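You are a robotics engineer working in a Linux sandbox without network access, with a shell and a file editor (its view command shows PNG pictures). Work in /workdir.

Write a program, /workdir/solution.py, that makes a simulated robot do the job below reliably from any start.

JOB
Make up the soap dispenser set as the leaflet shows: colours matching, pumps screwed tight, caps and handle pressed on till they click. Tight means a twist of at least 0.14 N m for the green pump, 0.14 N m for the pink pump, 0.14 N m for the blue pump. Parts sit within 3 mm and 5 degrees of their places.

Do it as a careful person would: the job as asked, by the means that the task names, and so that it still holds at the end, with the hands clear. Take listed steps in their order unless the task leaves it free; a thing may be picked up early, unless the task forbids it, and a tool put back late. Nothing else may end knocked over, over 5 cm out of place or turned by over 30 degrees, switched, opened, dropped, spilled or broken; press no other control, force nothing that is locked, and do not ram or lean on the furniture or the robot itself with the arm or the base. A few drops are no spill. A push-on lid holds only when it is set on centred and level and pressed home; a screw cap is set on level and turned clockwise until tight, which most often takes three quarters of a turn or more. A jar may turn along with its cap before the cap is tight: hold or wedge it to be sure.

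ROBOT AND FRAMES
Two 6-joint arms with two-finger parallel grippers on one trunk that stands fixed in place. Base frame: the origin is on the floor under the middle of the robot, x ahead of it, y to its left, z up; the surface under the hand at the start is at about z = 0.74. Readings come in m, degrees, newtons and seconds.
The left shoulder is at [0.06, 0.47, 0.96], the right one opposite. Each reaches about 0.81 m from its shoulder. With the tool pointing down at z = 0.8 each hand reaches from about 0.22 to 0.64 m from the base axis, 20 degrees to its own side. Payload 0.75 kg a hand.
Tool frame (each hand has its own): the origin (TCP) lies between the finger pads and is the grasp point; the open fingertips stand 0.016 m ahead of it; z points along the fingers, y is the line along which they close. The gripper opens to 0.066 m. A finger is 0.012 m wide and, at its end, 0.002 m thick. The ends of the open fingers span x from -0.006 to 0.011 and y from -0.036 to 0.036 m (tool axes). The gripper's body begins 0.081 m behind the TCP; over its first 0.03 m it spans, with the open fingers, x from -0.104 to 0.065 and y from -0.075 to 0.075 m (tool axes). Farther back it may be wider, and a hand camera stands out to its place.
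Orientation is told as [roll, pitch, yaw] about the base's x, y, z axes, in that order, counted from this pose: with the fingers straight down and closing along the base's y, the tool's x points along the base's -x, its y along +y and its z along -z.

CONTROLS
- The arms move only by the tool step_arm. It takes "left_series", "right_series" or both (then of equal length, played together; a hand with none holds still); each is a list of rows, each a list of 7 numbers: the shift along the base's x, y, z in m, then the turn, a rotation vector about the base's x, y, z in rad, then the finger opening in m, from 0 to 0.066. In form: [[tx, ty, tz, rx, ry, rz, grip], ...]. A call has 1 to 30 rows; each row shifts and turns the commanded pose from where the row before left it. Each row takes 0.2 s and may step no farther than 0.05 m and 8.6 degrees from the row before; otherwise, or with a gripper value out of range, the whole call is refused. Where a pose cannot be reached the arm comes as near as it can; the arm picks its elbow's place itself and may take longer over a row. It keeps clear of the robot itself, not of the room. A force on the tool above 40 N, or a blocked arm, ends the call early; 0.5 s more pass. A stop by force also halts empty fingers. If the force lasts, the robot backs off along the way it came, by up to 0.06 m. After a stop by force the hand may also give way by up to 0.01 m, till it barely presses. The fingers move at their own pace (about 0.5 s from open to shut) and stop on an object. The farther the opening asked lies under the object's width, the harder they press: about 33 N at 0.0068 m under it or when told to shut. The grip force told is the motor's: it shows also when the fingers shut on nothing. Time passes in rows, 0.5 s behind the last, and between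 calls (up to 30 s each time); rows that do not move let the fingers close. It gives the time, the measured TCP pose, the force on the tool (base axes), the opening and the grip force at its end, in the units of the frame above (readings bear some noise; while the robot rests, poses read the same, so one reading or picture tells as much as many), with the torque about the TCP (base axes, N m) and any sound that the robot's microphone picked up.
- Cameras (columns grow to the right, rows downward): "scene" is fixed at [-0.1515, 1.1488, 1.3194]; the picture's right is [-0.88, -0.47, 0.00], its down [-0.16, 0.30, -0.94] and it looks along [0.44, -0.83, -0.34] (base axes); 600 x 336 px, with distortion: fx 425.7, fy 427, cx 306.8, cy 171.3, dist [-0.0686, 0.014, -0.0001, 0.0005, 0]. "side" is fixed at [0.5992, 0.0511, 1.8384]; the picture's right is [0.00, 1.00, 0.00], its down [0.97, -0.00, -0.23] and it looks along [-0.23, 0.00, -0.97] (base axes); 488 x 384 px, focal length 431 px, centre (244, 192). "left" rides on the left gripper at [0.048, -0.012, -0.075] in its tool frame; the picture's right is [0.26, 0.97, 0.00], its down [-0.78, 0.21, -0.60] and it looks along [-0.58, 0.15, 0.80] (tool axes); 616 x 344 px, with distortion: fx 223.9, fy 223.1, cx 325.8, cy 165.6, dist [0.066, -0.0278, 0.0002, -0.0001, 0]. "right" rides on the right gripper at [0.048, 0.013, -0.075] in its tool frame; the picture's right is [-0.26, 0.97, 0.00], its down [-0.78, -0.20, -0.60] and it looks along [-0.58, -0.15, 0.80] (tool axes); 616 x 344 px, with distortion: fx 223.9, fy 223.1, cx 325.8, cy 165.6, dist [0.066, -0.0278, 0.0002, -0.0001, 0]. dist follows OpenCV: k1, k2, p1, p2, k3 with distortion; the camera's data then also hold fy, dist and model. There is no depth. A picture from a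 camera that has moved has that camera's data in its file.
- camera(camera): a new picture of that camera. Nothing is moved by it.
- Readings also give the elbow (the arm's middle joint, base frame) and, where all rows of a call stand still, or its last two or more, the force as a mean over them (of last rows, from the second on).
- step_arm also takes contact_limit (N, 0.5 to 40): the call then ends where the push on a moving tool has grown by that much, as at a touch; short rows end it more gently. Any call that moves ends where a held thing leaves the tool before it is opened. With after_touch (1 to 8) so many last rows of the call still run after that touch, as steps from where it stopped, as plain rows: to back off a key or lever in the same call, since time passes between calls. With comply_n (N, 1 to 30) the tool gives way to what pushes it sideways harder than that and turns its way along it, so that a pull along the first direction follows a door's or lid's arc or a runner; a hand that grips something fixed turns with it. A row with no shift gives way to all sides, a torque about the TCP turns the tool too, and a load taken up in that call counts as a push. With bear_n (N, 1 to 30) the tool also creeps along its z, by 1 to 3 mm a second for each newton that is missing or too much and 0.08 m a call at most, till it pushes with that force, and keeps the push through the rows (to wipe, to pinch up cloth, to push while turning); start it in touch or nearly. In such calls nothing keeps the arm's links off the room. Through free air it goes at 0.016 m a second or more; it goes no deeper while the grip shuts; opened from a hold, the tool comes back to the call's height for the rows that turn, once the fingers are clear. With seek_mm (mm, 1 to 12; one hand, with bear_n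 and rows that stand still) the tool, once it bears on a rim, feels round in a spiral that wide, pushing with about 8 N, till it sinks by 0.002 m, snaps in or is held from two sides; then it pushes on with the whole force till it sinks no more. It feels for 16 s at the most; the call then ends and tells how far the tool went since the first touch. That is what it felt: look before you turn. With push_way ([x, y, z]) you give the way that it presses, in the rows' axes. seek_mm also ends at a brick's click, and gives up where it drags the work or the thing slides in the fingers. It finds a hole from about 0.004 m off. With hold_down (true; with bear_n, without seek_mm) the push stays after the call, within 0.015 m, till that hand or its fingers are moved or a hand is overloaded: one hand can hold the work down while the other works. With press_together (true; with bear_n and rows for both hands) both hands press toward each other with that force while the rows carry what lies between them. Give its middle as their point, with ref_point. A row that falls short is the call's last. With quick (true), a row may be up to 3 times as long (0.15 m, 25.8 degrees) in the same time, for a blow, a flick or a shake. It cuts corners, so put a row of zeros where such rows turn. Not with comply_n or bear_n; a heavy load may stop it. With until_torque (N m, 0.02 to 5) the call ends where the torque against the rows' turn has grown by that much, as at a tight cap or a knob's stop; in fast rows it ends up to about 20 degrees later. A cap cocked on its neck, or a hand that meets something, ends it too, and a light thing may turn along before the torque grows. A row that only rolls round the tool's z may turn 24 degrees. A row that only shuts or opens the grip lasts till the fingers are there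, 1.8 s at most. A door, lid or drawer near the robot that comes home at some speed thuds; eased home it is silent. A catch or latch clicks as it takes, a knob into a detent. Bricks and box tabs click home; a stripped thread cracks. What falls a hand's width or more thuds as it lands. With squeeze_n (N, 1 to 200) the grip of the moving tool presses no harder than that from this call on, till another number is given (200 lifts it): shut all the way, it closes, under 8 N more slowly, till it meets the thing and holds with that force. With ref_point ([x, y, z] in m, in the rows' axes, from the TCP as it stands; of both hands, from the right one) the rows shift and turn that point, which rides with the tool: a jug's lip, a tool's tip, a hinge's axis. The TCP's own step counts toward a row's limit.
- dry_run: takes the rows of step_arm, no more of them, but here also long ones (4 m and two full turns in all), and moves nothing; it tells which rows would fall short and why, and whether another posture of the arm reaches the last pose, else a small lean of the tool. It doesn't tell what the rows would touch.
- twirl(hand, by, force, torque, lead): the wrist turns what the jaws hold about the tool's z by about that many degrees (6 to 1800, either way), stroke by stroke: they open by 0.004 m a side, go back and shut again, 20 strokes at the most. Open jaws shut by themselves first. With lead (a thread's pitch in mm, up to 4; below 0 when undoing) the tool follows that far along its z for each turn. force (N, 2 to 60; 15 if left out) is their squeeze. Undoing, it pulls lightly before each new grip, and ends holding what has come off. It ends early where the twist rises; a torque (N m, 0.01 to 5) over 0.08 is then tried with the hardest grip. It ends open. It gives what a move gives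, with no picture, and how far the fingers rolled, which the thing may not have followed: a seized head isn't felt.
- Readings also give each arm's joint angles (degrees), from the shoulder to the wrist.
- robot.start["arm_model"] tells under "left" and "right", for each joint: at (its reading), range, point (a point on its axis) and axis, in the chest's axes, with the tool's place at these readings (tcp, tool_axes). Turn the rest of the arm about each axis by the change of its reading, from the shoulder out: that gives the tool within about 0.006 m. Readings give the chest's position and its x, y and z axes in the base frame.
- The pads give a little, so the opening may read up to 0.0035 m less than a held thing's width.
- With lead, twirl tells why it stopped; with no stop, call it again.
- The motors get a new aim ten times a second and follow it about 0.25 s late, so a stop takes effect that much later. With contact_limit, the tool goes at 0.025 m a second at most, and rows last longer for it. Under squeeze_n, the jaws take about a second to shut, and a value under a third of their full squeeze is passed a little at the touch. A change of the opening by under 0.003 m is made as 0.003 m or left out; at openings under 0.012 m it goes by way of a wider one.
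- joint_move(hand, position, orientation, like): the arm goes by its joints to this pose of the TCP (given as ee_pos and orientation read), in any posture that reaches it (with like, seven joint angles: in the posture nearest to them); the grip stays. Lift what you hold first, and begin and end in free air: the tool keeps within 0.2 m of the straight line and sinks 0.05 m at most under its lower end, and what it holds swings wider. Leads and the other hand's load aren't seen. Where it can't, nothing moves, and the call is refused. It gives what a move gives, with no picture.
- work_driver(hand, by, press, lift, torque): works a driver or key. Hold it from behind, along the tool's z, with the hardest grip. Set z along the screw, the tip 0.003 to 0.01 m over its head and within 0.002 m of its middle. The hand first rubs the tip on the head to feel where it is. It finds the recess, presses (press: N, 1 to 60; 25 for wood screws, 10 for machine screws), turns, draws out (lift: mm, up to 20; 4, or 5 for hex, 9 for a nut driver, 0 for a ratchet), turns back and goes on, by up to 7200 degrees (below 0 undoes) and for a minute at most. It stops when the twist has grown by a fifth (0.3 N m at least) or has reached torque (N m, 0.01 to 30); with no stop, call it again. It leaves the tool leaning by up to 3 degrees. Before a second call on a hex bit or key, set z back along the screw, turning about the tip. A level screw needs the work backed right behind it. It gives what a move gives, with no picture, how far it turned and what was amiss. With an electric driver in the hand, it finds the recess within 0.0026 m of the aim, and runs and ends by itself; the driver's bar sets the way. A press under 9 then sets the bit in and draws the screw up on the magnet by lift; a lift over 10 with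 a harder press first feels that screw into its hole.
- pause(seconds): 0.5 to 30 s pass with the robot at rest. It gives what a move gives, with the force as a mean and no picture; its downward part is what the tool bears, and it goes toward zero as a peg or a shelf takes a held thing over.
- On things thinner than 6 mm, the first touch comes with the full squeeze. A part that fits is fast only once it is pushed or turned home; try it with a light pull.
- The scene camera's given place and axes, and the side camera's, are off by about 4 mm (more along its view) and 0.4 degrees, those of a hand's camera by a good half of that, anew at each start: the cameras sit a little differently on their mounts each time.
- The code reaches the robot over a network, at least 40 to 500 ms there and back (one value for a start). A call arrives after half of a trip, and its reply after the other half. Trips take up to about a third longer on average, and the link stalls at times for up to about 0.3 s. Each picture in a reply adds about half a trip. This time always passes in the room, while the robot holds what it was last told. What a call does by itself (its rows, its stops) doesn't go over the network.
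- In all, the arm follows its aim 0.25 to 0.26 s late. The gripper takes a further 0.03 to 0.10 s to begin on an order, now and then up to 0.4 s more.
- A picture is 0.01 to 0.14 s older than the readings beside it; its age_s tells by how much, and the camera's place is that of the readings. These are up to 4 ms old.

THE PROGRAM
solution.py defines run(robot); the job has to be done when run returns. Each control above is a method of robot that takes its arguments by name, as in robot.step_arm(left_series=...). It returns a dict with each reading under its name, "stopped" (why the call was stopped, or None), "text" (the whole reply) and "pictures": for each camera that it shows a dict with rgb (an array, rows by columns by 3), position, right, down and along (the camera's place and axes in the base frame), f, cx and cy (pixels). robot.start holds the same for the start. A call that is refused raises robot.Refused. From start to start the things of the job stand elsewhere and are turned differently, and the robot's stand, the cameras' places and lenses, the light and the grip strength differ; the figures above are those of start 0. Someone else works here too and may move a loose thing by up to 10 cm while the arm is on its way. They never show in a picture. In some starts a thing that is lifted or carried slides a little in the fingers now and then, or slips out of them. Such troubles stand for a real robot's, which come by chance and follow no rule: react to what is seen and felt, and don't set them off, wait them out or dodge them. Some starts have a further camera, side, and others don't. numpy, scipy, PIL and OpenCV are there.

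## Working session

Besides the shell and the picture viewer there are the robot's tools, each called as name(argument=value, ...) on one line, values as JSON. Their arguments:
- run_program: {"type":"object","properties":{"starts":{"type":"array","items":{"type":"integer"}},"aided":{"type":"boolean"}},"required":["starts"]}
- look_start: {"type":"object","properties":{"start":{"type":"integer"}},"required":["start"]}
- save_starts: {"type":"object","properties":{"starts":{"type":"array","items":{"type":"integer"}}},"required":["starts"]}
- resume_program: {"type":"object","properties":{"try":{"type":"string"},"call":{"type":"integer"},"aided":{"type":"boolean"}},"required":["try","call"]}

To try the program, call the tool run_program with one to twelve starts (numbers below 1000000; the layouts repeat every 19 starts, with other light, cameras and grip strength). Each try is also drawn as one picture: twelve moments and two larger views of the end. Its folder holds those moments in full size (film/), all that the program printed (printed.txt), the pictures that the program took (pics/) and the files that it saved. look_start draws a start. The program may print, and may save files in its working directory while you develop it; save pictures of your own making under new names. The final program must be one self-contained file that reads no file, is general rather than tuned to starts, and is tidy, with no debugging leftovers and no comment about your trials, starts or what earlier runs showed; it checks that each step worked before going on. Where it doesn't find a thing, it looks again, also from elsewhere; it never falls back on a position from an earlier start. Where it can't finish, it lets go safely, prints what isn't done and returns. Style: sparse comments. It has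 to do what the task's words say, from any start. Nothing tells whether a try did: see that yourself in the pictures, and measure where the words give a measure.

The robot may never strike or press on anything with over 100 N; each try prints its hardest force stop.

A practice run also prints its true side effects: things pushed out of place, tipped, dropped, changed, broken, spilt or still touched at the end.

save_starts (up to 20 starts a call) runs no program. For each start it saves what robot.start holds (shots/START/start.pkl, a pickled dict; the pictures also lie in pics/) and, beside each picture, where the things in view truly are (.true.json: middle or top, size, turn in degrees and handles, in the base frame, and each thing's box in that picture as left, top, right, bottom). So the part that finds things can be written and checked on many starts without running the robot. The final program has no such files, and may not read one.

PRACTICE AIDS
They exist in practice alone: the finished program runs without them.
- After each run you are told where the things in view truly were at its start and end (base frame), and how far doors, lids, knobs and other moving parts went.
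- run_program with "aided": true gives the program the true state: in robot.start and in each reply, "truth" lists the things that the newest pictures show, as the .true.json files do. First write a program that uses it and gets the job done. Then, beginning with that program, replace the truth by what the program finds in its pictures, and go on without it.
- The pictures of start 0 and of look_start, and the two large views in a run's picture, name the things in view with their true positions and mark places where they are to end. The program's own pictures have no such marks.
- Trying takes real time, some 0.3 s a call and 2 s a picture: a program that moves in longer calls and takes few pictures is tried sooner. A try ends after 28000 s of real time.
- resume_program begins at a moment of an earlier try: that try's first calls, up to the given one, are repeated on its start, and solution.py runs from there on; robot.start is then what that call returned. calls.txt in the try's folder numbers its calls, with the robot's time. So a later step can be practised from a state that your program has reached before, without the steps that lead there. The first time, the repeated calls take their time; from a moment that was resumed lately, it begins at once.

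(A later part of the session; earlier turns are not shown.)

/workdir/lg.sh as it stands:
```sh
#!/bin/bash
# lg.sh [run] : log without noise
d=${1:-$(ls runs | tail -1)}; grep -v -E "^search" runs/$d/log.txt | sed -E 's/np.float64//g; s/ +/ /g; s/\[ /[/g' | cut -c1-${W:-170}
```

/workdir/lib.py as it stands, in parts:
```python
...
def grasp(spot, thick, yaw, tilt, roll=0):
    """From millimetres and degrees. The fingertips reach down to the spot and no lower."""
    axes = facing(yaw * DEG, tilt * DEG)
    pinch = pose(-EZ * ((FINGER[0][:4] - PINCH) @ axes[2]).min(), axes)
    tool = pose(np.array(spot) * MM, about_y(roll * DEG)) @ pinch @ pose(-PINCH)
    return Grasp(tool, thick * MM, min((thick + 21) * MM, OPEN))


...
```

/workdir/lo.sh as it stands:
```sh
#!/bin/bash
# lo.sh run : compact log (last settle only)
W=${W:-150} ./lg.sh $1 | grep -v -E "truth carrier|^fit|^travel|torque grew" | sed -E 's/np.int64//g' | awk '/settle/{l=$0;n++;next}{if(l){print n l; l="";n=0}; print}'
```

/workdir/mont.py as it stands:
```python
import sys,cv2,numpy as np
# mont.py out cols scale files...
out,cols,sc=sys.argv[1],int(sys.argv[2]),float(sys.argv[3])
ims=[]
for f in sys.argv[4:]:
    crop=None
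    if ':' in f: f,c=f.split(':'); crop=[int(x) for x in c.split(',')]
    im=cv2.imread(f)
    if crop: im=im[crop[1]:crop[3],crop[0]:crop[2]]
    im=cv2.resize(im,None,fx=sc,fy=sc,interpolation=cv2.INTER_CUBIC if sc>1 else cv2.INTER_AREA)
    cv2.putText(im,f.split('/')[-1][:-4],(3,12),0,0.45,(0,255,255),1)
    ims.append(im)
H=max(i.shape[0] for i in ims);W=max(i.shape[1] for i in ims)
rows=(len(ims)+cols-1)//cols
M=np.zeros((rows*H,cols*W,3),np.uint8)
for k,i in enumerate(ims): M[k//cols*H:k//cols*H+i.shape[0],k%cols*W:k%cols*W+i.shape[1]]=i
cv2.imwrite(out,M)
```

run_program(starts=[44,47,45,84,43,42,40,39], aided=true)

```text
start 44: the program ran to its end; ended at 2210 s after 1122 calls; force stops 7, the hardest at 44 N; side effects: none; picture: runs/027_start44/film.png
truly, at the start (base frame, m): green bottle middle [0.477, 0.054, 0.802], turned -68.0 degrees; pink bottle middle [0.627, 0.063, 0.802], turned 104.0 degrees; blue bottle middle [0.384, 0.304, 0.802], turned -34.0 degrees; price ticket middle [0.56, -0.1, 0.77], turned -90.0 degrees; green pump middle [0.52, -0.32, 0.823], turned -90.0 degrees; green cap middle [0.511, -0.094, 0.767], turned -153.0 degrees; pink pump middle [0.52, -0.395, 0.823], turned -90.0 degrees; pink cap middle [0.617, -0.468, 0.767], turned 77.0 degrees; blue pump middle [0.52, -0.47, 0.823], turned -90.0 degrees; blue cap middle [0.556, -0.229, 0.767], turned -3.0 degrees; carrying handle middle [0.555, 0.15, 0.843], turned -90.0 degrees; bottle carrier middle [0.404, -0.12, 0.766], turned -90.0 degrees; pump board middle [0.485, -0.12, 0.788], turned -90.0 degrees
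truly, at the end (base frame, m): green bottle middle [0.415, -0.056, 0.808], turned -93.0 degrees; pink bottle middle [0.497, -0.097, 0.774], turned -156.0 degrees; blue bottle middle [0.413, -0.173, 0.808], turned -93.0 degrees; price ticket middle [0.376, -0.114, 0.776], turned -91.0 degrees; green pump middle [0.415, -0.056, 0.834], turned -72.0 degrees; green cap middle [0.415, -0.056, 0.884], turned -175.0 degrees; pink pump middle [0.507, -0.12, 0.774], turned 24.0 degrees; pink cap middle [0.527, -0.166, 0.774], turned 24.0 degrees; blue pump middle [0.413, -0.173, 0.834], turned 61.0 degrees; blue cap middle [0.413, -0.173, 0.884], turned -4.0 degrees; carrying handle middle [0.414, -0.115, 0.85], turned -91.0 degrees
The set is made up.

start 47: the program ran to its end; ended at 1512 s after 733 calls; force stops 3, the hardest at 41 N; side effects: pump ticket is still touched; picture: runs/027_start47/film.png
truly, at the start (base frame, m): green bottle middle [0.368, 0.17, 0.802], turned -56.0 degrees; pink bottle middle [0.636, 0.217, 0.802], turned 55.0 degrees; blue bottle middle [0.395, 0.383, 0.802], turned -144.0 degrees; price ticket middle [0.56, 0.0, 0.77], turned -90.0 degrees; green pump middle [0.52, -0.22, 0.823], turned -90.0 degrees; green cap middle [0.405, -0.314, 0.767], turned 41.0 degrees; pink pump middle [0.52, -0.295, 0.823], turned -90.0 degrees; pink cap middle [0.476, -0.045, 0.767], turned 87.0 degrees; blue pump middle [0.52, -0.37, 0.823], turned -90.0 degrees; blue cap middle [0.443, -0.381, 0.767], turned -135.0 degrees; carrying handle middle [0.555, 0.25, 0.843], turned -90.0 degrees; bottle carrier middle [0.404, -0.02, 0.766], turned -90.0 degrees; pump board middle [0.485, -0.02, 0.788], turned -90.0 degrees
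truly, at the end (base frame, m): green bottle middle [0.412, 0.042, 0.808], turned -88.0 degrees; pink bottle middle [0.412, -0.016, 0.808], turned -91.0 degrees; blue bottle middle [0.411, -0.074, 0.808], turned -92.0 degrees; price ticket middle [0.314, -0.503, 1.055], turned -179.0 degrees; green pump middle [0.412, 0.042, 0.834], turned -93.0 degrees; green cap middle [0.412, 0.042, 0.884], turned 35.0 degrees; pink pump middle [0.412, -0.016, 0.834], turned 148.0 degrees; pink cap middle [0.412, -0.016, 0.884], turned 18.0 degrees; blue pump middle [0.411, -0.074, 0.834], turned 38.0 degrees; blue cap middle [0.411, -0.074, 0.884], turned -62.0 degrees; carrying handle middle [0.414, 0.238, 0.755], turned 180.0 degrees
Stopped: the ticket does not go in. Not done: ticket, handle.

start 45: the program ran to its end; ended at 1186 s after 510 calls; force stops 0; side effects: pump bottle0 on the floor; pump head0 on the floor; pump cap0 on the floor; picture: runs/027_start45/film.png
truly, at the start (base frame, m): green bottle middle [0.484, 0.196, 0.802], turned 53.0 degrees; pink bottle middle [0.636, 0.252, 0.802], turned -129.0 degrees; blue bottle middle [0.451, 0.375, 0.802], turned -35.0 degrees; price ticket middle [0.56, -0.05, 0.77], turned -90.0 degrees; green pump middle [0.52, -0.27, 0.823], turned -90.0 degrees; green cap middle [0.4, -0.472, 0.767], turned 134.0 degrees; pink pump middle [0.52, -0.345, 0.823], turned -90.0 degrees; pink cap middle [0.583, -0.368, 0.767], turned 56.0 degrees; blue pump middle [0.52, -0.42, 0.823], turned -90.0 degrees; blue cap middle [0.55, -0.185, 0.767], turned 171.0 degrees; carrying handle middle [0.555, 0.2, 0.843], turned -90.0 degrees; bottle carrier middle [0.404, -0.07, 0.766], turned -90.0 degrees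; pump board middle [0.485, -0.07, 0.788], turned -90.0 degrees
truly, at the end (base frame, m): green bottle middle [0.344, -0.184, 0.025], turned -41.0 degrees; pink bottle middle [0.408, -0.068, 0.808], turned -92.0 degrees; blue bottle middle [0.406, -0.125, 0.808], turned -94.0 degrees; price ticket middle [0.37, -0.067, 0.776], turned -92.0 degrees; green pump middle [0.327, -0.203, 0.025], turned 139.0 degrees; green cap middle [0.294, -0.241, 0.025], turned 139.0 degrees; pink pump middle [0.408, -0.068, 0.834], turned -47.0 degrees; pink cap middle [0.408, -0.068, 0.884], turned 111.0 degrees; blue pump middle [0.406, -0.125, 0.834], turned -134.0 degrees; blue cap middle [0.406, -0.125, 0.884], turned -165.0 degrees; carrying handle middle [0.408, -0.067, 0.85], turned -92.0 degrees
The set is made up.

start 84: the program ran to its end; ended at 1212 s after 551 calls; force stops 0; side effects: pump ticket is still touched; picture: runs/027_start84/film.png
truly, at the start (base frame, m): green bottle middle [0.306, 0.549, 0.765], turned -175.0 degrees; pink bottle middle [0.552, 0.141, 0.802], turned 50.0 degrees; blue bottle middle [0.395, 0.184, 0.802], turned -65.0 degrees; price ticket middle [0.51, 0.05, 0.77], turned -90.0 degrees; green pump middle [0.47, -0.17, 0.823], turned -90.0 degrees; green cap middle [0.532, -0.356, 0.767], turned -160.0 degrees; pink pump middle [0.47, -0.245, 0.823], turned -90.0 degrees; pink cap middle [0.363, -0.145, 0.767], turned 33.0 degrees; blue pump middle [0.47, -0.32, 0.823], turned -90.0 degrees; blue cap middle [0.42, -0.413, 0.767], turned -135.0 degrees; carrying handle middle [0.505, 0.3, 0.843], turned -90.0 degrees; bottle carrier middle [0.354, 0.03, 0.766], turned -90.0 degrees; pump board middle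 [0.435, 0.03, 0.788], turned -90.0 degrees
truly, at the end (base frame, m): green bottle middle [0.369, 0.082, 0.808], turned -90.0 degrees; pink bottle middle [0.366, 0.024, 0.808], turned -88.0 degrees; blue bottle middle [0.362, -0.034, 0.808], turned -94.0 degrees; price ticket middle [0.327, 0.498, 1.067], turned -1.0 degrees; green pump middle [0.369, 0.082, 0.834], turned 128.0 degrees; green cap middle [0.369, 0.082, 0.884], turned 132.0 degrees; pink pump middle [0.366, 0.024, 0.834], turned -153.0 degrees; pink cap middle [0.366, 0.024, 0.884], turned 64.0 degrees; blue pump middle [0.362, -0.034, 0.834], turned -60.0 degrees; blue cap middle [0.362, -0.034, 0.884], turned -114.0 degrees; carrying handle middle [0.505, 0.3, 0.843], turned -90.0 degrees
Stopped: the ticket does not go in. Not done: ticket, handle.

start 43: the program ran to its end; ended at 1191 s after 543 calls; force stops 0; side effects: pump ticket is still touched; picture: runs/027_start43/film.png
truly, at the start (base frame, m): green bottle middle [0.464, -0.209, 0.802], turned 63.0 degrees; pink bottle middle [0.513, 0.188, 0.802], turned -78.0 degrees; blue bottle middle [0.404, 0.185, 0.802], turned -7.0 degrees; price ticket middle [0.46, -0.1, 0.77], turned -90.0 degrees; green pump middle [0.42, -0.32, 0.823], turned -90.0 degrees; green cap middle [0.391, -0.104, 0.767], turned 1.0 degrees; pink pump middle [0.42, -0.395, 0.823], turned -90.0 degrees; pink cap middle [0.296, -0.266, 0.767], turned -174.0 degrees; blue pump middle [0.42, -0.47, 0.823], turned -90.0 degrees; blue cap middle [0.274, -0.529, 0.767], turned -166.0 degrees; carrying handle middle [0.455, 0.15, 0.843], turned -90.0 degrees; bottle carrier middle [0.304, -0.12, 0.766], turned -90.0 degrees;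 pump board middle [0.385, -0.12, 0.788], turned -90.0 degrees
truly, at the end (base frame, m): green bottle middle [0.31, -0.063, 0.808], turned -90.0 degrees; pink bottle middle [0.31, -0.121, 0.808], turned -92.0 degrees; blue bottle middle [0.31, -0.18, 0.808], turned -92.0 degrees; price ticket middle [0.319, -0.5, 1.06], turned 180.0 degrees; green pump middle [0.31, -0.063, 0.834], turned 118.0 degrees; green cap middle [0.31, -0.063, 0.884], turned -66.0 degrees; pink pump middle [0.31, -0.121, 0.834], turned -122.0 degrees; pink cap middle [0.31, -0.121, 0.884], turned -126.0 degrees; blue pump middle [0.31, -0.18, 0.834], turned -99.0 degrees; blue cap middle [0.31, -0.18, 0.884], turned -132.0 degrees; carrying handle middle [0.455, 0.15, 0.843], turned -90.0 degrees; orange lead middle [0.49, 0.524, 0.743]
The label of the green bottle may not face the front.
Stopped: the carrier has been moved. Not done: ticket, handle.

start 42: the program ran to its end; ended at 1341 s after 557 calls; force stops 0; side effects: pump ticket is still touched; picture: runs/027_start42/film.png
truly, at the start (base frame, m): green bottle middle [0.543, 0.056, 0.802], turned -46.0 degrees; pink bottle middle [0.487, 0.184, 0.802], turned 79.0 degrees; blue bottle middle [0.311, 0.254, 0.802], turned -118.0 degrees; price ticket middle [0.46, 0.1, 0.77], turned -90.0 degrees; green pump middle [0.42, -0.12, 0.823], turned -90.0 degrees; green cap middle [0.486, -0.086, 0.767], turned 30.0 degrees; pink pump middle [0.42, -0.195, 0.823], turned -90.0 degrees; pink cap middle [0.34, -0.196, 0.767], turned -12.0 degrees; blue pump middle [0.42, -0.27, 0.823], turned -90.0 degrees; blue cap middle [0.317, -0.34, 0.767], turned -146.0 degrees; carrying handle middle [0.455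, 0.35, 0.843], turned -90.0 degrees; bottle carrier middle [0.304, 0.08, 0.766], turned -90.0 degrees; pump board middle [0.385, 0.08, 0.788], turned -90.0 degrees
truly, at the end (base frame, m): green bottle middle [0.306, 0.135, 0.808], turned -86.0 degrees; pink bottle middle [0.306, 0.078, 0.808], turned -90.0 degrees; blue bottle middle [0.307, 0.019, 0.808], turned -85.0 degrees; price ticket middle [0.318, 0.499, 1.067], turned 0.0 degrees; green pump middle [0.306, 0.135, 0.834], turned -98.0 degrees; green cap middle [0.306, 0.135, 0.884], turned -44.0 degrees; pink pump middle [0.306, 0.078, 0.834], turned 144.0 degrees; pink cap middle [0.306, 0.078, 0.884], turned 21.0 degrees; blue pump middle [0.307, 0.019, 0.834], turned -11.0 degrees; blue cap middle [0.307, 0.019, 0.884], turned -111.0 degrees; carrying handle middle [0.455, 0.35, 0.843], turned -90.0 degrees
Stopped: the carrier has been moved. Not done: ticket, handle.

start 40: the program ran to its end; ended at 1216 s after 494 calls; force stops 0; side effects: pump ticket is still touched; picture: runs/027_start40/film.png
truly, at the start (base frame, m): green bottle middle [0.346, 0.172, 0.802], turned 30.0 degrees; pink bottle middle [0.539, 0.214, 0.802], turned -51.0 degrees; blue bottle middle [0.439, 0.083, 0.802], turned -61.0 degrees; price ticket middle [0.46, 0.0, 0.77], turned -90.0 degrees; green pump middle [0.42, -0.22, 0.823], turned -90.0 degrees; green cap middle [0.31, -0.363, 0.767], turned 85.0 degrees; pink pump middle [0.42, -0.295, 0.823], turned -90.0 degrees; pink cap middle [0.513, -0.121, 0.767], turned -81.0 degrees; blue pump middle [0.42, -0.37, 0.823], turned -90.0 degrees; blue cap middle [0.499, -0.252, 0.767], turned -84.0 degrees; carrying handle middle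 [0.455, 0.25, 0.843], turned -90.0 degrees; bottle carrier middle [0.304, -0.02, 0.766], turned -90.0 degrees; pump board middle [0.385, -0.02, 0.788], turned -90.0 degrees
truly, at the end (base frame, m): green bottle middle [0.311, 0.039, 0.808], turned -89.0 degrees; pink bottle middle [0.31, -0.019, 0.808], turned -92.0 degrees; blue bottle middle [0.309, -0.077, 0.808], turned -98.0 degrees; price ticket middle [0.321, -0.498, 1.062], turned -179.0 degrees; green pump middle [0.311, 0.039, 0.834], turned -164.0 degrees; green cap middle [0.311, 0.039, 0.884], turned 138.0 degrees; pink pump middle [0.31, -0.019, 0.834], turned -83.0 degrees; pink cap middle [0.31, -0.019, 0.884], turned -81.0 degrees; blue pump middle [0.309, -0.077, 0.834], turned -80.0 degrees; blue cap middle [0.309, -0.077, 0.884], turned -59.0 degrees; carrying handle middle [0.455, 0.25, 0.843], turned -90.0 degrees
Stopped: the carrier has been moved. Not done: ticket, handle.

start 39: the program ran to its end; ended at 311 s after 111 calls; force stops 0; side effects: none; picture: runs/027_start39/film.png
truly, at the start (base frame, m): green bottle middle [0.492, 0.031, 0.802], turned 68.0 degrees; pink bottle middle [0.32, 0.145, 0.802], turned 23.0 degrees; blue bottle middle [0.435, 0.323, 0.802], turned 153.0 degrees; price ticket middle [0.51, -0.05, 0.77], turned -90.0 degrees; green pump middle [0.47, -0.27, 0.823], turned -90.0 degrees; green cap middle [0.301, -0.262, 0.767], turned 100.0 degrees; pink pump middle [0.47, -0.345, 0.823], turned -90.0 degrees; pink cap middle [0.378, -0.448, 0.767], turned 143.0 degrees; blue pump middle [0.47, -0.42, 0.823], turned -90.0 degrees; blue cap middle [0.572, -0.27, 0.767], turned -100.0 degrees; carrying handle middle [0.505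, 0.2, 0.843], turned -90.0 degrees; bottle carrier middle [0.354, -0.07, 0.766], turned -90.0 degrees; pump board middle [0.435, -0.07, 0.788], turned -90.0 degrees
truly, at the end (base frame, m): green bottle middle [0.36, -0.013, 0.808], turned 38.0 degrees; pink bottle middle [0.36, -0.071, 0.808], turned 13.0 degrees; blue bottle middle [0.302, 0.095, 0.802], turned 126.0 degrees; price ticket middle [0.51, -0.05, 0.77], turned -90.0 degrees; green pump middle [0.47, -0.27, 0.823], turned -90.0 degrees; green cap middle [0.301, -0.262, 0.767], turned 100.0 degrees; pink pump middle [0.47, -0.345, 0.823], turned -90.0 degrees; pink cap middle [0.378, -0.448, 0.767], turned 143.0 degrees; blue pump middle [0.47, -0.42, 0.823], turned -90.0 degrees; blue cap middle [0.572, -0.27, 0.767], turned -100.0 degrees; carrying handle middle [0.505, 0.2, 0.843], turned -90.0 degrees; orange lead middle [0.54, 0.574, 0.743]
Stopped: the left hand finds no free way. Not done: blue bottle, green pump, pink pump, blue pump, green cap, pink cap, blue cap, ticket, handle.
```

```bash
cd /workdir
for s in 84 40; do W=130 ./lo.sh 027_start$s | sed -n '/CHECKPOINT ticket/,$p' | head -22; done
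```

```text
CHECKPOINT ticket 444 time 1021.1 14:38:55
plan ticket 38 left tilt 9 
 truth ticket true [150. 20. 21.] tilt 0 yaw -90.0 est-true [0.2 -0.1 0. ] lean 0.7
8 settle [-0.1 -0.4 1.1 -0.1 0.3 0.1]
gripped ticket 0.0018 32.3 [-1.57 1.37 -1.57 0.46 0.18 -0.04]
 truth ticket true [-39. -5. 70.] tilt 15 yaw -91.0 est-true [-0.2 -0.5 -0.2] lean 14.2
6 settle [0.3 0.6 1.1 0.3 0.1 0. ]
enter ticket [0.35 0.13 -4.05] [0.6 -0.5 2.6]
lower ticket [0.79 -0.89 3.77] [-2.2 0. 6.9]
lower ticket [0.75 1.64 5.48] [-3.3 10.1 7.9]
TROUBLE 470 the ticket does not go in
 truth ticket true [-38. -8. 73.] tilt 16 yaw -91.0 est-true [-0.4 0.4 0. ] lean 14.5
5 settle [-0.1 0.1 -0.4 0.2 -0.2 0.2]
enter ticket [-0.24 0.91 -4.66] [-1.7 1.4 3.1]
lower ticket [0.78 -0.58 4.3 ] [-1.9 2.8 7.1]
lower ticket [1.49 0.99 6.24] [-5.2 11.3 10.4]
TROUBLE 482 the ticket does not go in
 truth ticket true [-38. -7. 72.] tilt 16 yaw -91.0 est-true [0.1 -0.4 -0.1] lean 15.5
7 settle [0.1 0.3 2. 0. -0. 0.1]
enter ticket [-0.51 -0.31 -5.37] [0.9 -0.7 2.6]
lower ticket [0.58 -1.68 3.26] [0.1 -1.7 6.1]
lower ticket [1.42 1.56 5.27] [-5.1 11.3 9.1]
CHECKPOINT ticket 413 time 924.0 14:36:46
plan ticket 37 right tilt 12 
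 truth ticket true [150. 20. 21.] tilt 0 yaw -90.0 est-true [-0.1 0.3 0.1] lean 0.6
6 settle [-0.2 0.8 1.3 0.2 -0.2 -0.1]
gripped ticket 0.002 33.6 [0.16 0. -0.84 0.06 0.24 -0.06]
MISSING carrier
TROUBLE 428 the carrier has been moved
MISSING carrier
TROUBLE 436 the carrier has been moved
MISSING carrier
TROUBLE 444 the carrier has been moved
MISSING carrier
TROUBLE 452 the carrier has been moved
MISSING carrier
TROUBLE 460 the carrier has been moved
MISSING carrier
TROUBLE 471 the carrier has been moved
 ! 477 ["left hand out of reach, approached as far as the arm can: row 4 (row 4: the arm would meet the robot's body; short by 0.0
 truth ticket true [-41. 9. 79.] tilt 15 yaw -93.0 est-true [-0.5 -0.1 0.3] lean 13.8
6 settle [0.1 -1.5 0.1 -0.2 0.1 0.1]
enter ticket [-0.23 2.03 -3.74] [-0.7 0.3 1.7]
lower ticket [-0.24 1.9 2.45] [-1.1 1.3 6. ]
```

```bash
cd /workdir && grep -E "^fit 4(28|36)" runs/027_start40/log.txt | head -2 | cut -c1-200; for s in 44 45 47 42 43; do echo $s; grep -E "^(lower|enter|plan) ticket|corners" runs/027_start$s/log.txt | head -5 | cut -c1-80; done; python3 mont.py m1.png 2 0.7 runs/027_start40/ov/0427l.jpg runs/027_start40/ov/0428r.jpg
```

```text
fit 428 ['l', 'r'] boar:82/149 carr:38/79 tick:30/49 hand:16/18 grbo:19/31 pibo:37/47 blbo:4/45 grpu:9/9 pipu:8/11 blpu:7/16 grca:19/21 pica:9/11 blca:11/49
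fit 428 ['l', 'r'] boar:69/138 carr:3/76 tick:34/54 hand:16/18 grbo:15/25 pibo:0/47 blbo:10/51 grpu:4/6 pipu:0/15 blpu:0/10 grca:7/20 pica:1/55 blca:0/5
44
plan ticket 40 right tilt 15 
enter ticket [3.47 3.46 1.48] [-1.8 -1.3 10.4]
enter ticket [0.39 0.27 2.48] [-0.3  1.  -0.5]
enter ticket [1.29 1.63 1.88] [-1.9 -1.8  7.1]
enter ticket [1.81 1.83 2.3 ] [-0.7 -0.2  7.3]
45
plan ticket 49 right tilt 15 
enter ticket [ 0.41 -1.42 -5.21] [-0.4 -0.3  1.8]
lower ticket [0.82 0.18 2.22] [-0.1 -0.2  3.8]
lower ticket [ 1.94 -2.68  2.97] [-4.7 -9.3  8.5]
corners [ 0.03 33.07  3.68] [ -2.44 -34.7   19.35]
47
plan ticket 61 right tilt 30 
enter ticket [ 1.32  2.54 -3.9 ] [1.4 4.6 7.4]
lower ticket [1.73 3.71 4.9 ] [2.1 4.9 9.2]
lower ticket [ 1.86 -1.24  6.07] [ -7.  -11.    7.5]
enter ticket [ 1.16  3.51 -3.18] [1.5 4.7 7.7]
42
plan ticket 42 left tilt 9 
43
plan ticket 38 right tilt 9 
```

View /workdir/m1.png

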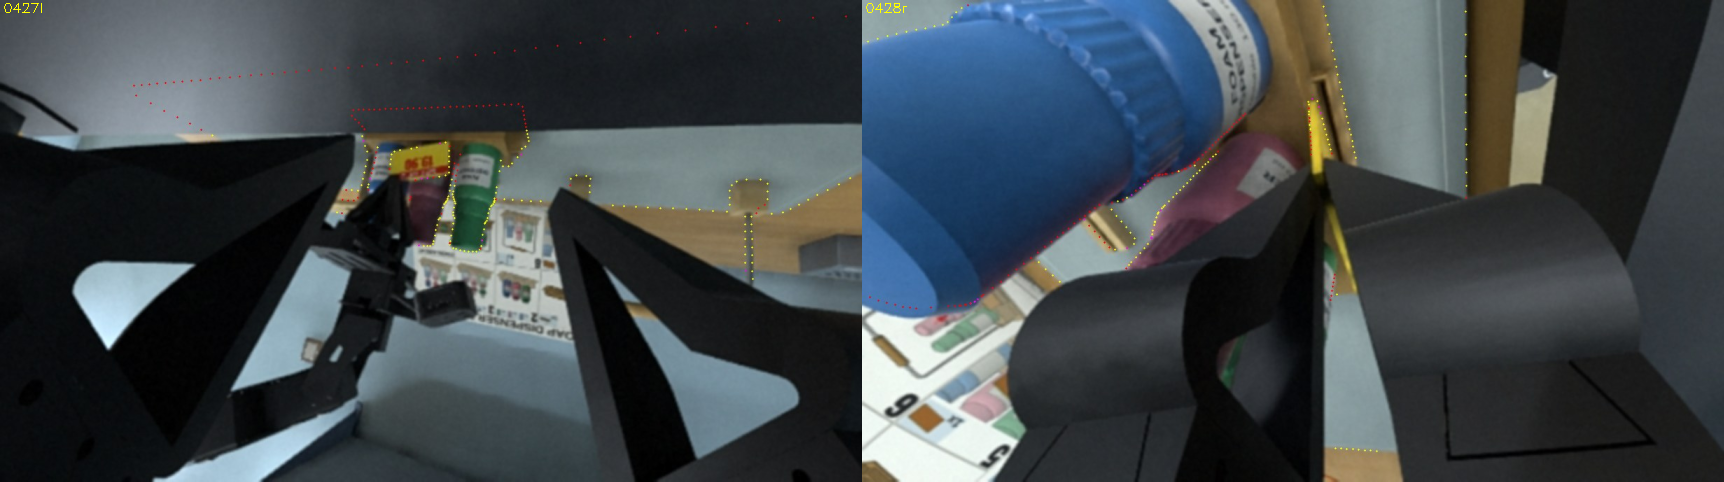

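```bash
cd /workdir && wc -l dev/*.py
```

```text
    32 dev/base0.py
    28 dev/kin0.py
   179 dev/p1_kin.py
   110 dev/p2_arm.py
    99 dev/p3_shape.py
   108 dev/p4_parts.py
   201 dev/p5_view.py
   330 dev/p6_world.py
   173 dev/p7_move.py
    34 dev/p8_dbg.py
   378 dev/p9_job.py
   331 dev/p9z_steps.py
     3 dev/x1.py
    11 dev/x_common.py
     8 dev/xc.py
  2025 total
```

```bash
cd /workdir && cat dev/p1_kin.py dev/p2_arm.py
```

```text
"""Makes up the soap dispenser set: bottles, pumps, caps, price ticket, handle."""
import itertools
from collections import namedtuple
from contextlib import suppress

import cv2
import numpy as np
from scipy.spatial.transform import Rotation
import pickle, time, os, sys  # DBG
np.set_printoptions(linewidth=200, suppress=True, precision=2)  # DBG
def dbg(*a): print(*a, file=open(os.environ.get('DBGLOG', 'log.txt'), 'a'))  # DBG

MM = 1e-3
DEG = np.pi / 180
EX, EY, EZ = np.eye(3)
OPEN = 0.066


class Trouble(Exception):
    """A step did not work out."""


# ---------------------------------------------------------------- poses

def rot(vector):
    return cv2.Rodrigues(np.asarray(vector, float))[0]


def rotvec(matrix):
    return Rotation.from_matrix(matrix[:3, :3]).as_rotvec()


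def pose(position=(0, 0, 0), axes=None):
    T = np.eye(4)
    T[:3, 3] = position
    if axes is not None:
        T[:3, :3] = axes
    return T


def turn(axis, angle):
    return pose(axes=rot(np.asarray(axis) * angle))


def inv(T):
    return pose(-T[:3, :3].T @ T[:3, 3], T[:3, :3].T)


def apply(T, points):
    return np.asarray(points) @ T[:3, :3].T + T[:3, 3]


def nudge(T, twist):
    """Shift a pose and turn it about its own origin, both in the outer axes."""
    return pose(T[:3, 3] + twist[:3], rot(twist[3:]) @ T[:3, :3])


def between(A, B):
    """The twist that nudges A onto B."""
    return np.r_[B[:3, 3] - A[:3, 3], rotvec(B[:3, :3] @ A[:3, :3].T)]


def small(twist):
    return pose(twist[:3], rot(twist[3:]))


def adjoint(T):
    """Carries a twist in the axes of T over to the base frame and its origin."""
    A = np.kron(np.eye(2), T[:3, :3])
    A[:3, 3:] = np.cross(T[:3, 3], T[:3, :3].T).T
    return A


def spread(shift, angle):
    """Standard deviations of a twist from millimetres and degrees."""
    return np.r_[np.ones(3) * shift * MM, np.ones(3) * angle * DEG]


def raised(T, height):
    return pose(EZ * height) @ T


def norm(v):
    return np.linalg.norm(v, axis=-1)


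def unit(v):
    return v / np.maximum(norm(v), 1e-12)[..., None]


def wrap(angle):
    return (angle + np.pi) % (2 * np.pi) - np.pi


def heading(T):
    return np.arctan2(T[1, 0] - T[0, 1], T[0, 0] + T[1, 1])


def lean(T):
    return np.arccos(np.clip(T[2, 2], -1, 1))


# ---------------------------------------------------------------- arms

DOWN = np.diag([-1.0, 1.0, -1.0])
JOINTS = [0, 1, 3, 4, 5, 6]
# How far each joint trails its aim by friction, and sags; the rates are per N m of gravity torque.
LAG = np.array([0.26, 0.1, 0.2, 0.1, 0.08, 0.24]) * DEG
LAG_RATE = np.array([0, 0.105, 0.07, 0, 0, 0]) * DEG
SAG_RATE = np.array([0, 0.2, 0.13, 0.7, 1.0, 0]) * DEG
STIFFNESS = np.array([50.0, 265.0, 227.0, 45.0, 40.0, 10.0])
DRAG = 0.7  # newtons that it takes to slide a lightly pressed part


def about_y(a):
    c, s = np.cos(a), np.sin(a)
    return np.array([[c, 0, s], [0, 1.0, 0], [-s, 0, c]])


def about_z(a):
    c, s = np.cos(a), np.sin(a)
    return np.array([[c, -s, 0], [s, c, 0], [0, 0, 1.0]])


class Chain:
    """Kinematics of one arm: waist, shoulder, elbow and a three-axis wrist."""

    def __init__(self, model, chest):
        points = apply(chest, model["point"])
        self.shoulder = points[1]
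        self.upper = norm(points[3] - points[1])
        self.fore = norm(points[5] - points[3])
        self.hand = norm(apply(chest, model["tcp"]) - points[5])
        rise = points[3] - points[1]
        outward = unit((points[5] - points[1])[:2])
        self.crook = np.arctan2(rise[:2] @ outward, rise[2]) - model["at"][1] * DEG
        self.low, self.high = np.array(model["range"])[JOINTS].T * DEG

    def frames(self, q):
        A = about_z(q[0])
        B = A @ about_y(q[1] + q[2])
        C = B @ about_z(q[3])
        R = C @ about_y(q[4]) @ about_z(q[5])
        elbow = self.shoulder + A @ about_y(q[1] + self.crook)[:, 2] * self.upper
        wrist = elbow + B[:, 2] * self.fore
        axes = np.array([A[:, 2], A[:, 1], A[:, 1], B[:, 2], C[:, 1], R[:, 2]])
        return pose(wrist + R[:, 2] * self.hand, R), elbow, wrist, axes

    def forward(self, q):
        return self.frames(q)[0]

    def jacobian(self, q):
        T, elbow, wrist, axes = self.frames(q)
        pivots = np.array([self.shoulder, self.shoulder, elbow, wrist, wrist, wrist])
        return np.vstack([np.cross(axes, T[:3, 3] - pivots).T, axes.T])

    def gravity(self, q):
        T, elbow, wrist, axes = self.frames(q)
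        pivots = np.array([self.shoulder, self.shoulder, elbow, wrist, wrist, wrist])
        weights = [((self.shoulder + elbow) / 2, 7.8, 2), ((elbow + wrist) / 2, 7.4, 4), (wrist + 0.08 * T[:3, 2], 6.9, 6)]
        return sum((np.cross(point - pivots, -EZ * newtons) * axes).sum(1) * (np.arange(6) < joints)
                   for point, newtons, joints in weights)

    def inverse(self, T, margin=0.0):
        """Joint angles for a tool pose, or None where it is out of reach."""
        w = T[:3, 3] - T[:3, 2] * self.hand - self.shoulder
        c = (w @ w - self.upper ** 2 - self.fore ** 2) / (2 * self.upper * self.fore)
        if abs(c) > 0.995:
            return None
        bend = np.arccos(c)
        slope = np.arctan2(np.hypot(w[0], w[1]), w[2])
        slope -= np.arctan2(self.fore * np.sin(bend), self.upper + self.fore * c)
        waist = np.arctan2(w[1], w[0])
        M = (about_z(waist) @ about_y(slope + bend)).T @ T[:3, :3]
        q = np.array([waist, slope - self.crook, bend + self.crook, np.arctan2(M[1, 2], M[0, 2]),
                      np.arccos(np.clip(M[2, 2], -1, 1)), np.arctan2(M[2, 1], -M[2, 0])])
        if (q < self.low + margin).any() or (q > self.high - margin).any():
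            return None
        return q


class Link:
    """The line to the robot; keeps the newest readings and counts the clicks heard."""

    def __init__(self, robot):
        self.robot, self.clicks = robot, 0
        self.read = dict(robot.start)
        self.calls = 0  # DBG
        pickle.dump((0, 'start', {}, dict(robot.start)), open('trace.pkl', 'ab'))  # DBG

    def call(self, name, **arguments):
        try:
            reply = getattr(self.robot, name)(**arguments)
        except self.robot.Refused as refusal:
            raise Trouble(f"{name} was refused: {refusal}")
        self.read.update(reply)
        self.clicks += any(word in str(reply.get("heard")) for word in ("snap", "click"))
        self.calls += 1  # DBG
        extra = [l for l in reply['text'].split('\n') if not l.startswith(('time', 'left_', 'right_', 'chest', 'left j', 'right j', 'taken', 'stops so')) and 'torque grew' not in l]  # DBG
        self.__dict__.setdefault('tr', {}).update({t['name']: t for t in reply.get('truth') or []} if name == 'camera' else {})  # DBG
        if extra: dbg('   !', self.calls, extra)  # DBG
        pickle.dump((self.calls, name, arguments, reply), open('trace.pkl', 'ab'))  # DBG
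        return reply


class Arm:
    """Moves one arm through joint angles, leading each joint by its friction lag and its sag."""

    def __init__(self, link, side):
        self.link, self.side = link, side
        chest = pose(link.read["chest position"], np.array(link.read["chest axes"]).T)
        self.chain = Chain(link.read["arm_model"][side], chest)
        self.opening = OPEN
        self.lag, self.load, self.moved = np.zeros(6), np.zeros(6), np.ones(6)
        self.goal = self.q

    def reading(self, name):
        return np.array(self.link.read[f"{self.side}_{name}"], float)

    @property
    def width(self):
        return float(self.reading("width"))

    @property
    def q(self):
        q = self.reading("joint angles")[JOINTS] * DEG
        if self.side == "left":
            q[[0, 3, 5]] *= -1
        J = self.chain.jacobian(q)[:3]
        miss = self.reading("ee_pos") - self.chain.forward(q)[:3, 3]
        return q + J.T @ np.linalg.solve(J @ J.T + 1e-3 * np.eye(3), miss)

    def aim(self, q):
        return self.chain.forward(q + self.lag + self.load - SAG_RATE * self.chain.gravity(q))

    def follow(self, path, touching=False, force=(0, 0, 0), rest=1, opening=None, **options):
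        """Go through the path while the push rises or falls to force; then rest, and set the opening.

        In free air the path starts from the readings, which takes out the last miss. In touch it
        starts from the last goal, so that a blocked hand does not press ever harder."""
        q = self.goal if touching else self.q
        self.lag -= (1 - 0.6 * self.moved) * (q - self.goal)
        aims, self.moved = [self.aim(q)], np.zeros(6)
        for index, target in enumerate(path):
            share = np.clip((target - q) / (0.1 * DEG), -1, 1)
            friction = LAG + LAG_RATE * np.abs(self.chain.gravity(target))
            self.lag += share ** 2 * (np.sign(share) * friction - self.lag)
            self.moved += share ** 2 * (1 - self.moved)
            self.load += (np.asarray(force) @ self.chain.jacobian(target)[:3] / STIFFNESS - self.load) / (len(path) - index)
            aims.append(self.aim(target))
            q = target
        self.goal, rows = q, []
        for A, B in zip(aims, aims[1:]):
            step = between(A, B)
            size = max(norm(step[:3]) / 0.049, norm(step[3:]) / (8.5 * DEG))
            parts = int(size / 3 if options.get("quick") else size) + 1
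            rows += [[*map(float, step / parts), float(self.opening)]] * parts
        self.opening = opening or self.opening
        rows += [[0.0] * 6 + [float(self.opening)]] * rest
        for first in range(0, len(rows), 30):
            if self.link.call("step_arm", **{f"{self.side}_series": rows[first:first + 30]}, **options)["stopped"]:
                self.goal, self.lag, self.load = self.q, np.zeros(6), np.zeros(6)
                return False
        return True

    def spin(self, angle, step, touching=False, **options):
        """Turn the last joint alone; angles above zero run clockwise as seen from above."""
        start = self.goal if touching else self.q
        path = np.linspace(start, start + np.eye(6)[5] * angle, int(abs(angle) / step) + 2)[1:]
        return self.follow(path, touching, quick=bool(step > 8 * DEG), **options)

    def rub(self, point, shift, radius):
        """Work a point in tool axes along a star, mostly from the wrist; the star's middle lies shift from the goal."""
        J = adjoint(pose(-self.chain.forward(self.goal)[:3, :3] @ point)) @ self.chain.jacobian(self.goal)
        middle = self.goal + np.linalg.lstsq(J * spread(1, 0.01)[:, None] / MM, np.r_[shift, 0, 0, 0], rcond=0.02)[0]
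        shares = np.square([1, 0.3, 0.5, 2, 2, 0])[:, None] * J[:3].T
        stroke = radius * shares @ np.linalg.inv(J[:3] @ shares + np.diag([1e-3, 1e-3, 0.03])) + DRAG * (J[:3] / STIFFNESS).T
        tips = [self.goal] + [middle + stroke @ about_z(k * 157.5 * DEG)[:, 0] for k in range(9)] + [middle]
        self.follow(np.vstack([np.linspace(a, b, 3)[1:] for a, b in zip(tips, tips[1:])]), True)

    def push(self, newtons):
        self.follow([self.q] * 3, force=-EZ * newtons)

    def relax(self):
        self.follow([self.q] * 2, True)

    def grip(self, opening):
        self.opening = float(np.clip(opening, 0, OPEN))
        self.link.call("step_arm", **{f"{self.side}_series": [[0.0] * 6 + [self.opening]] * 3})
```

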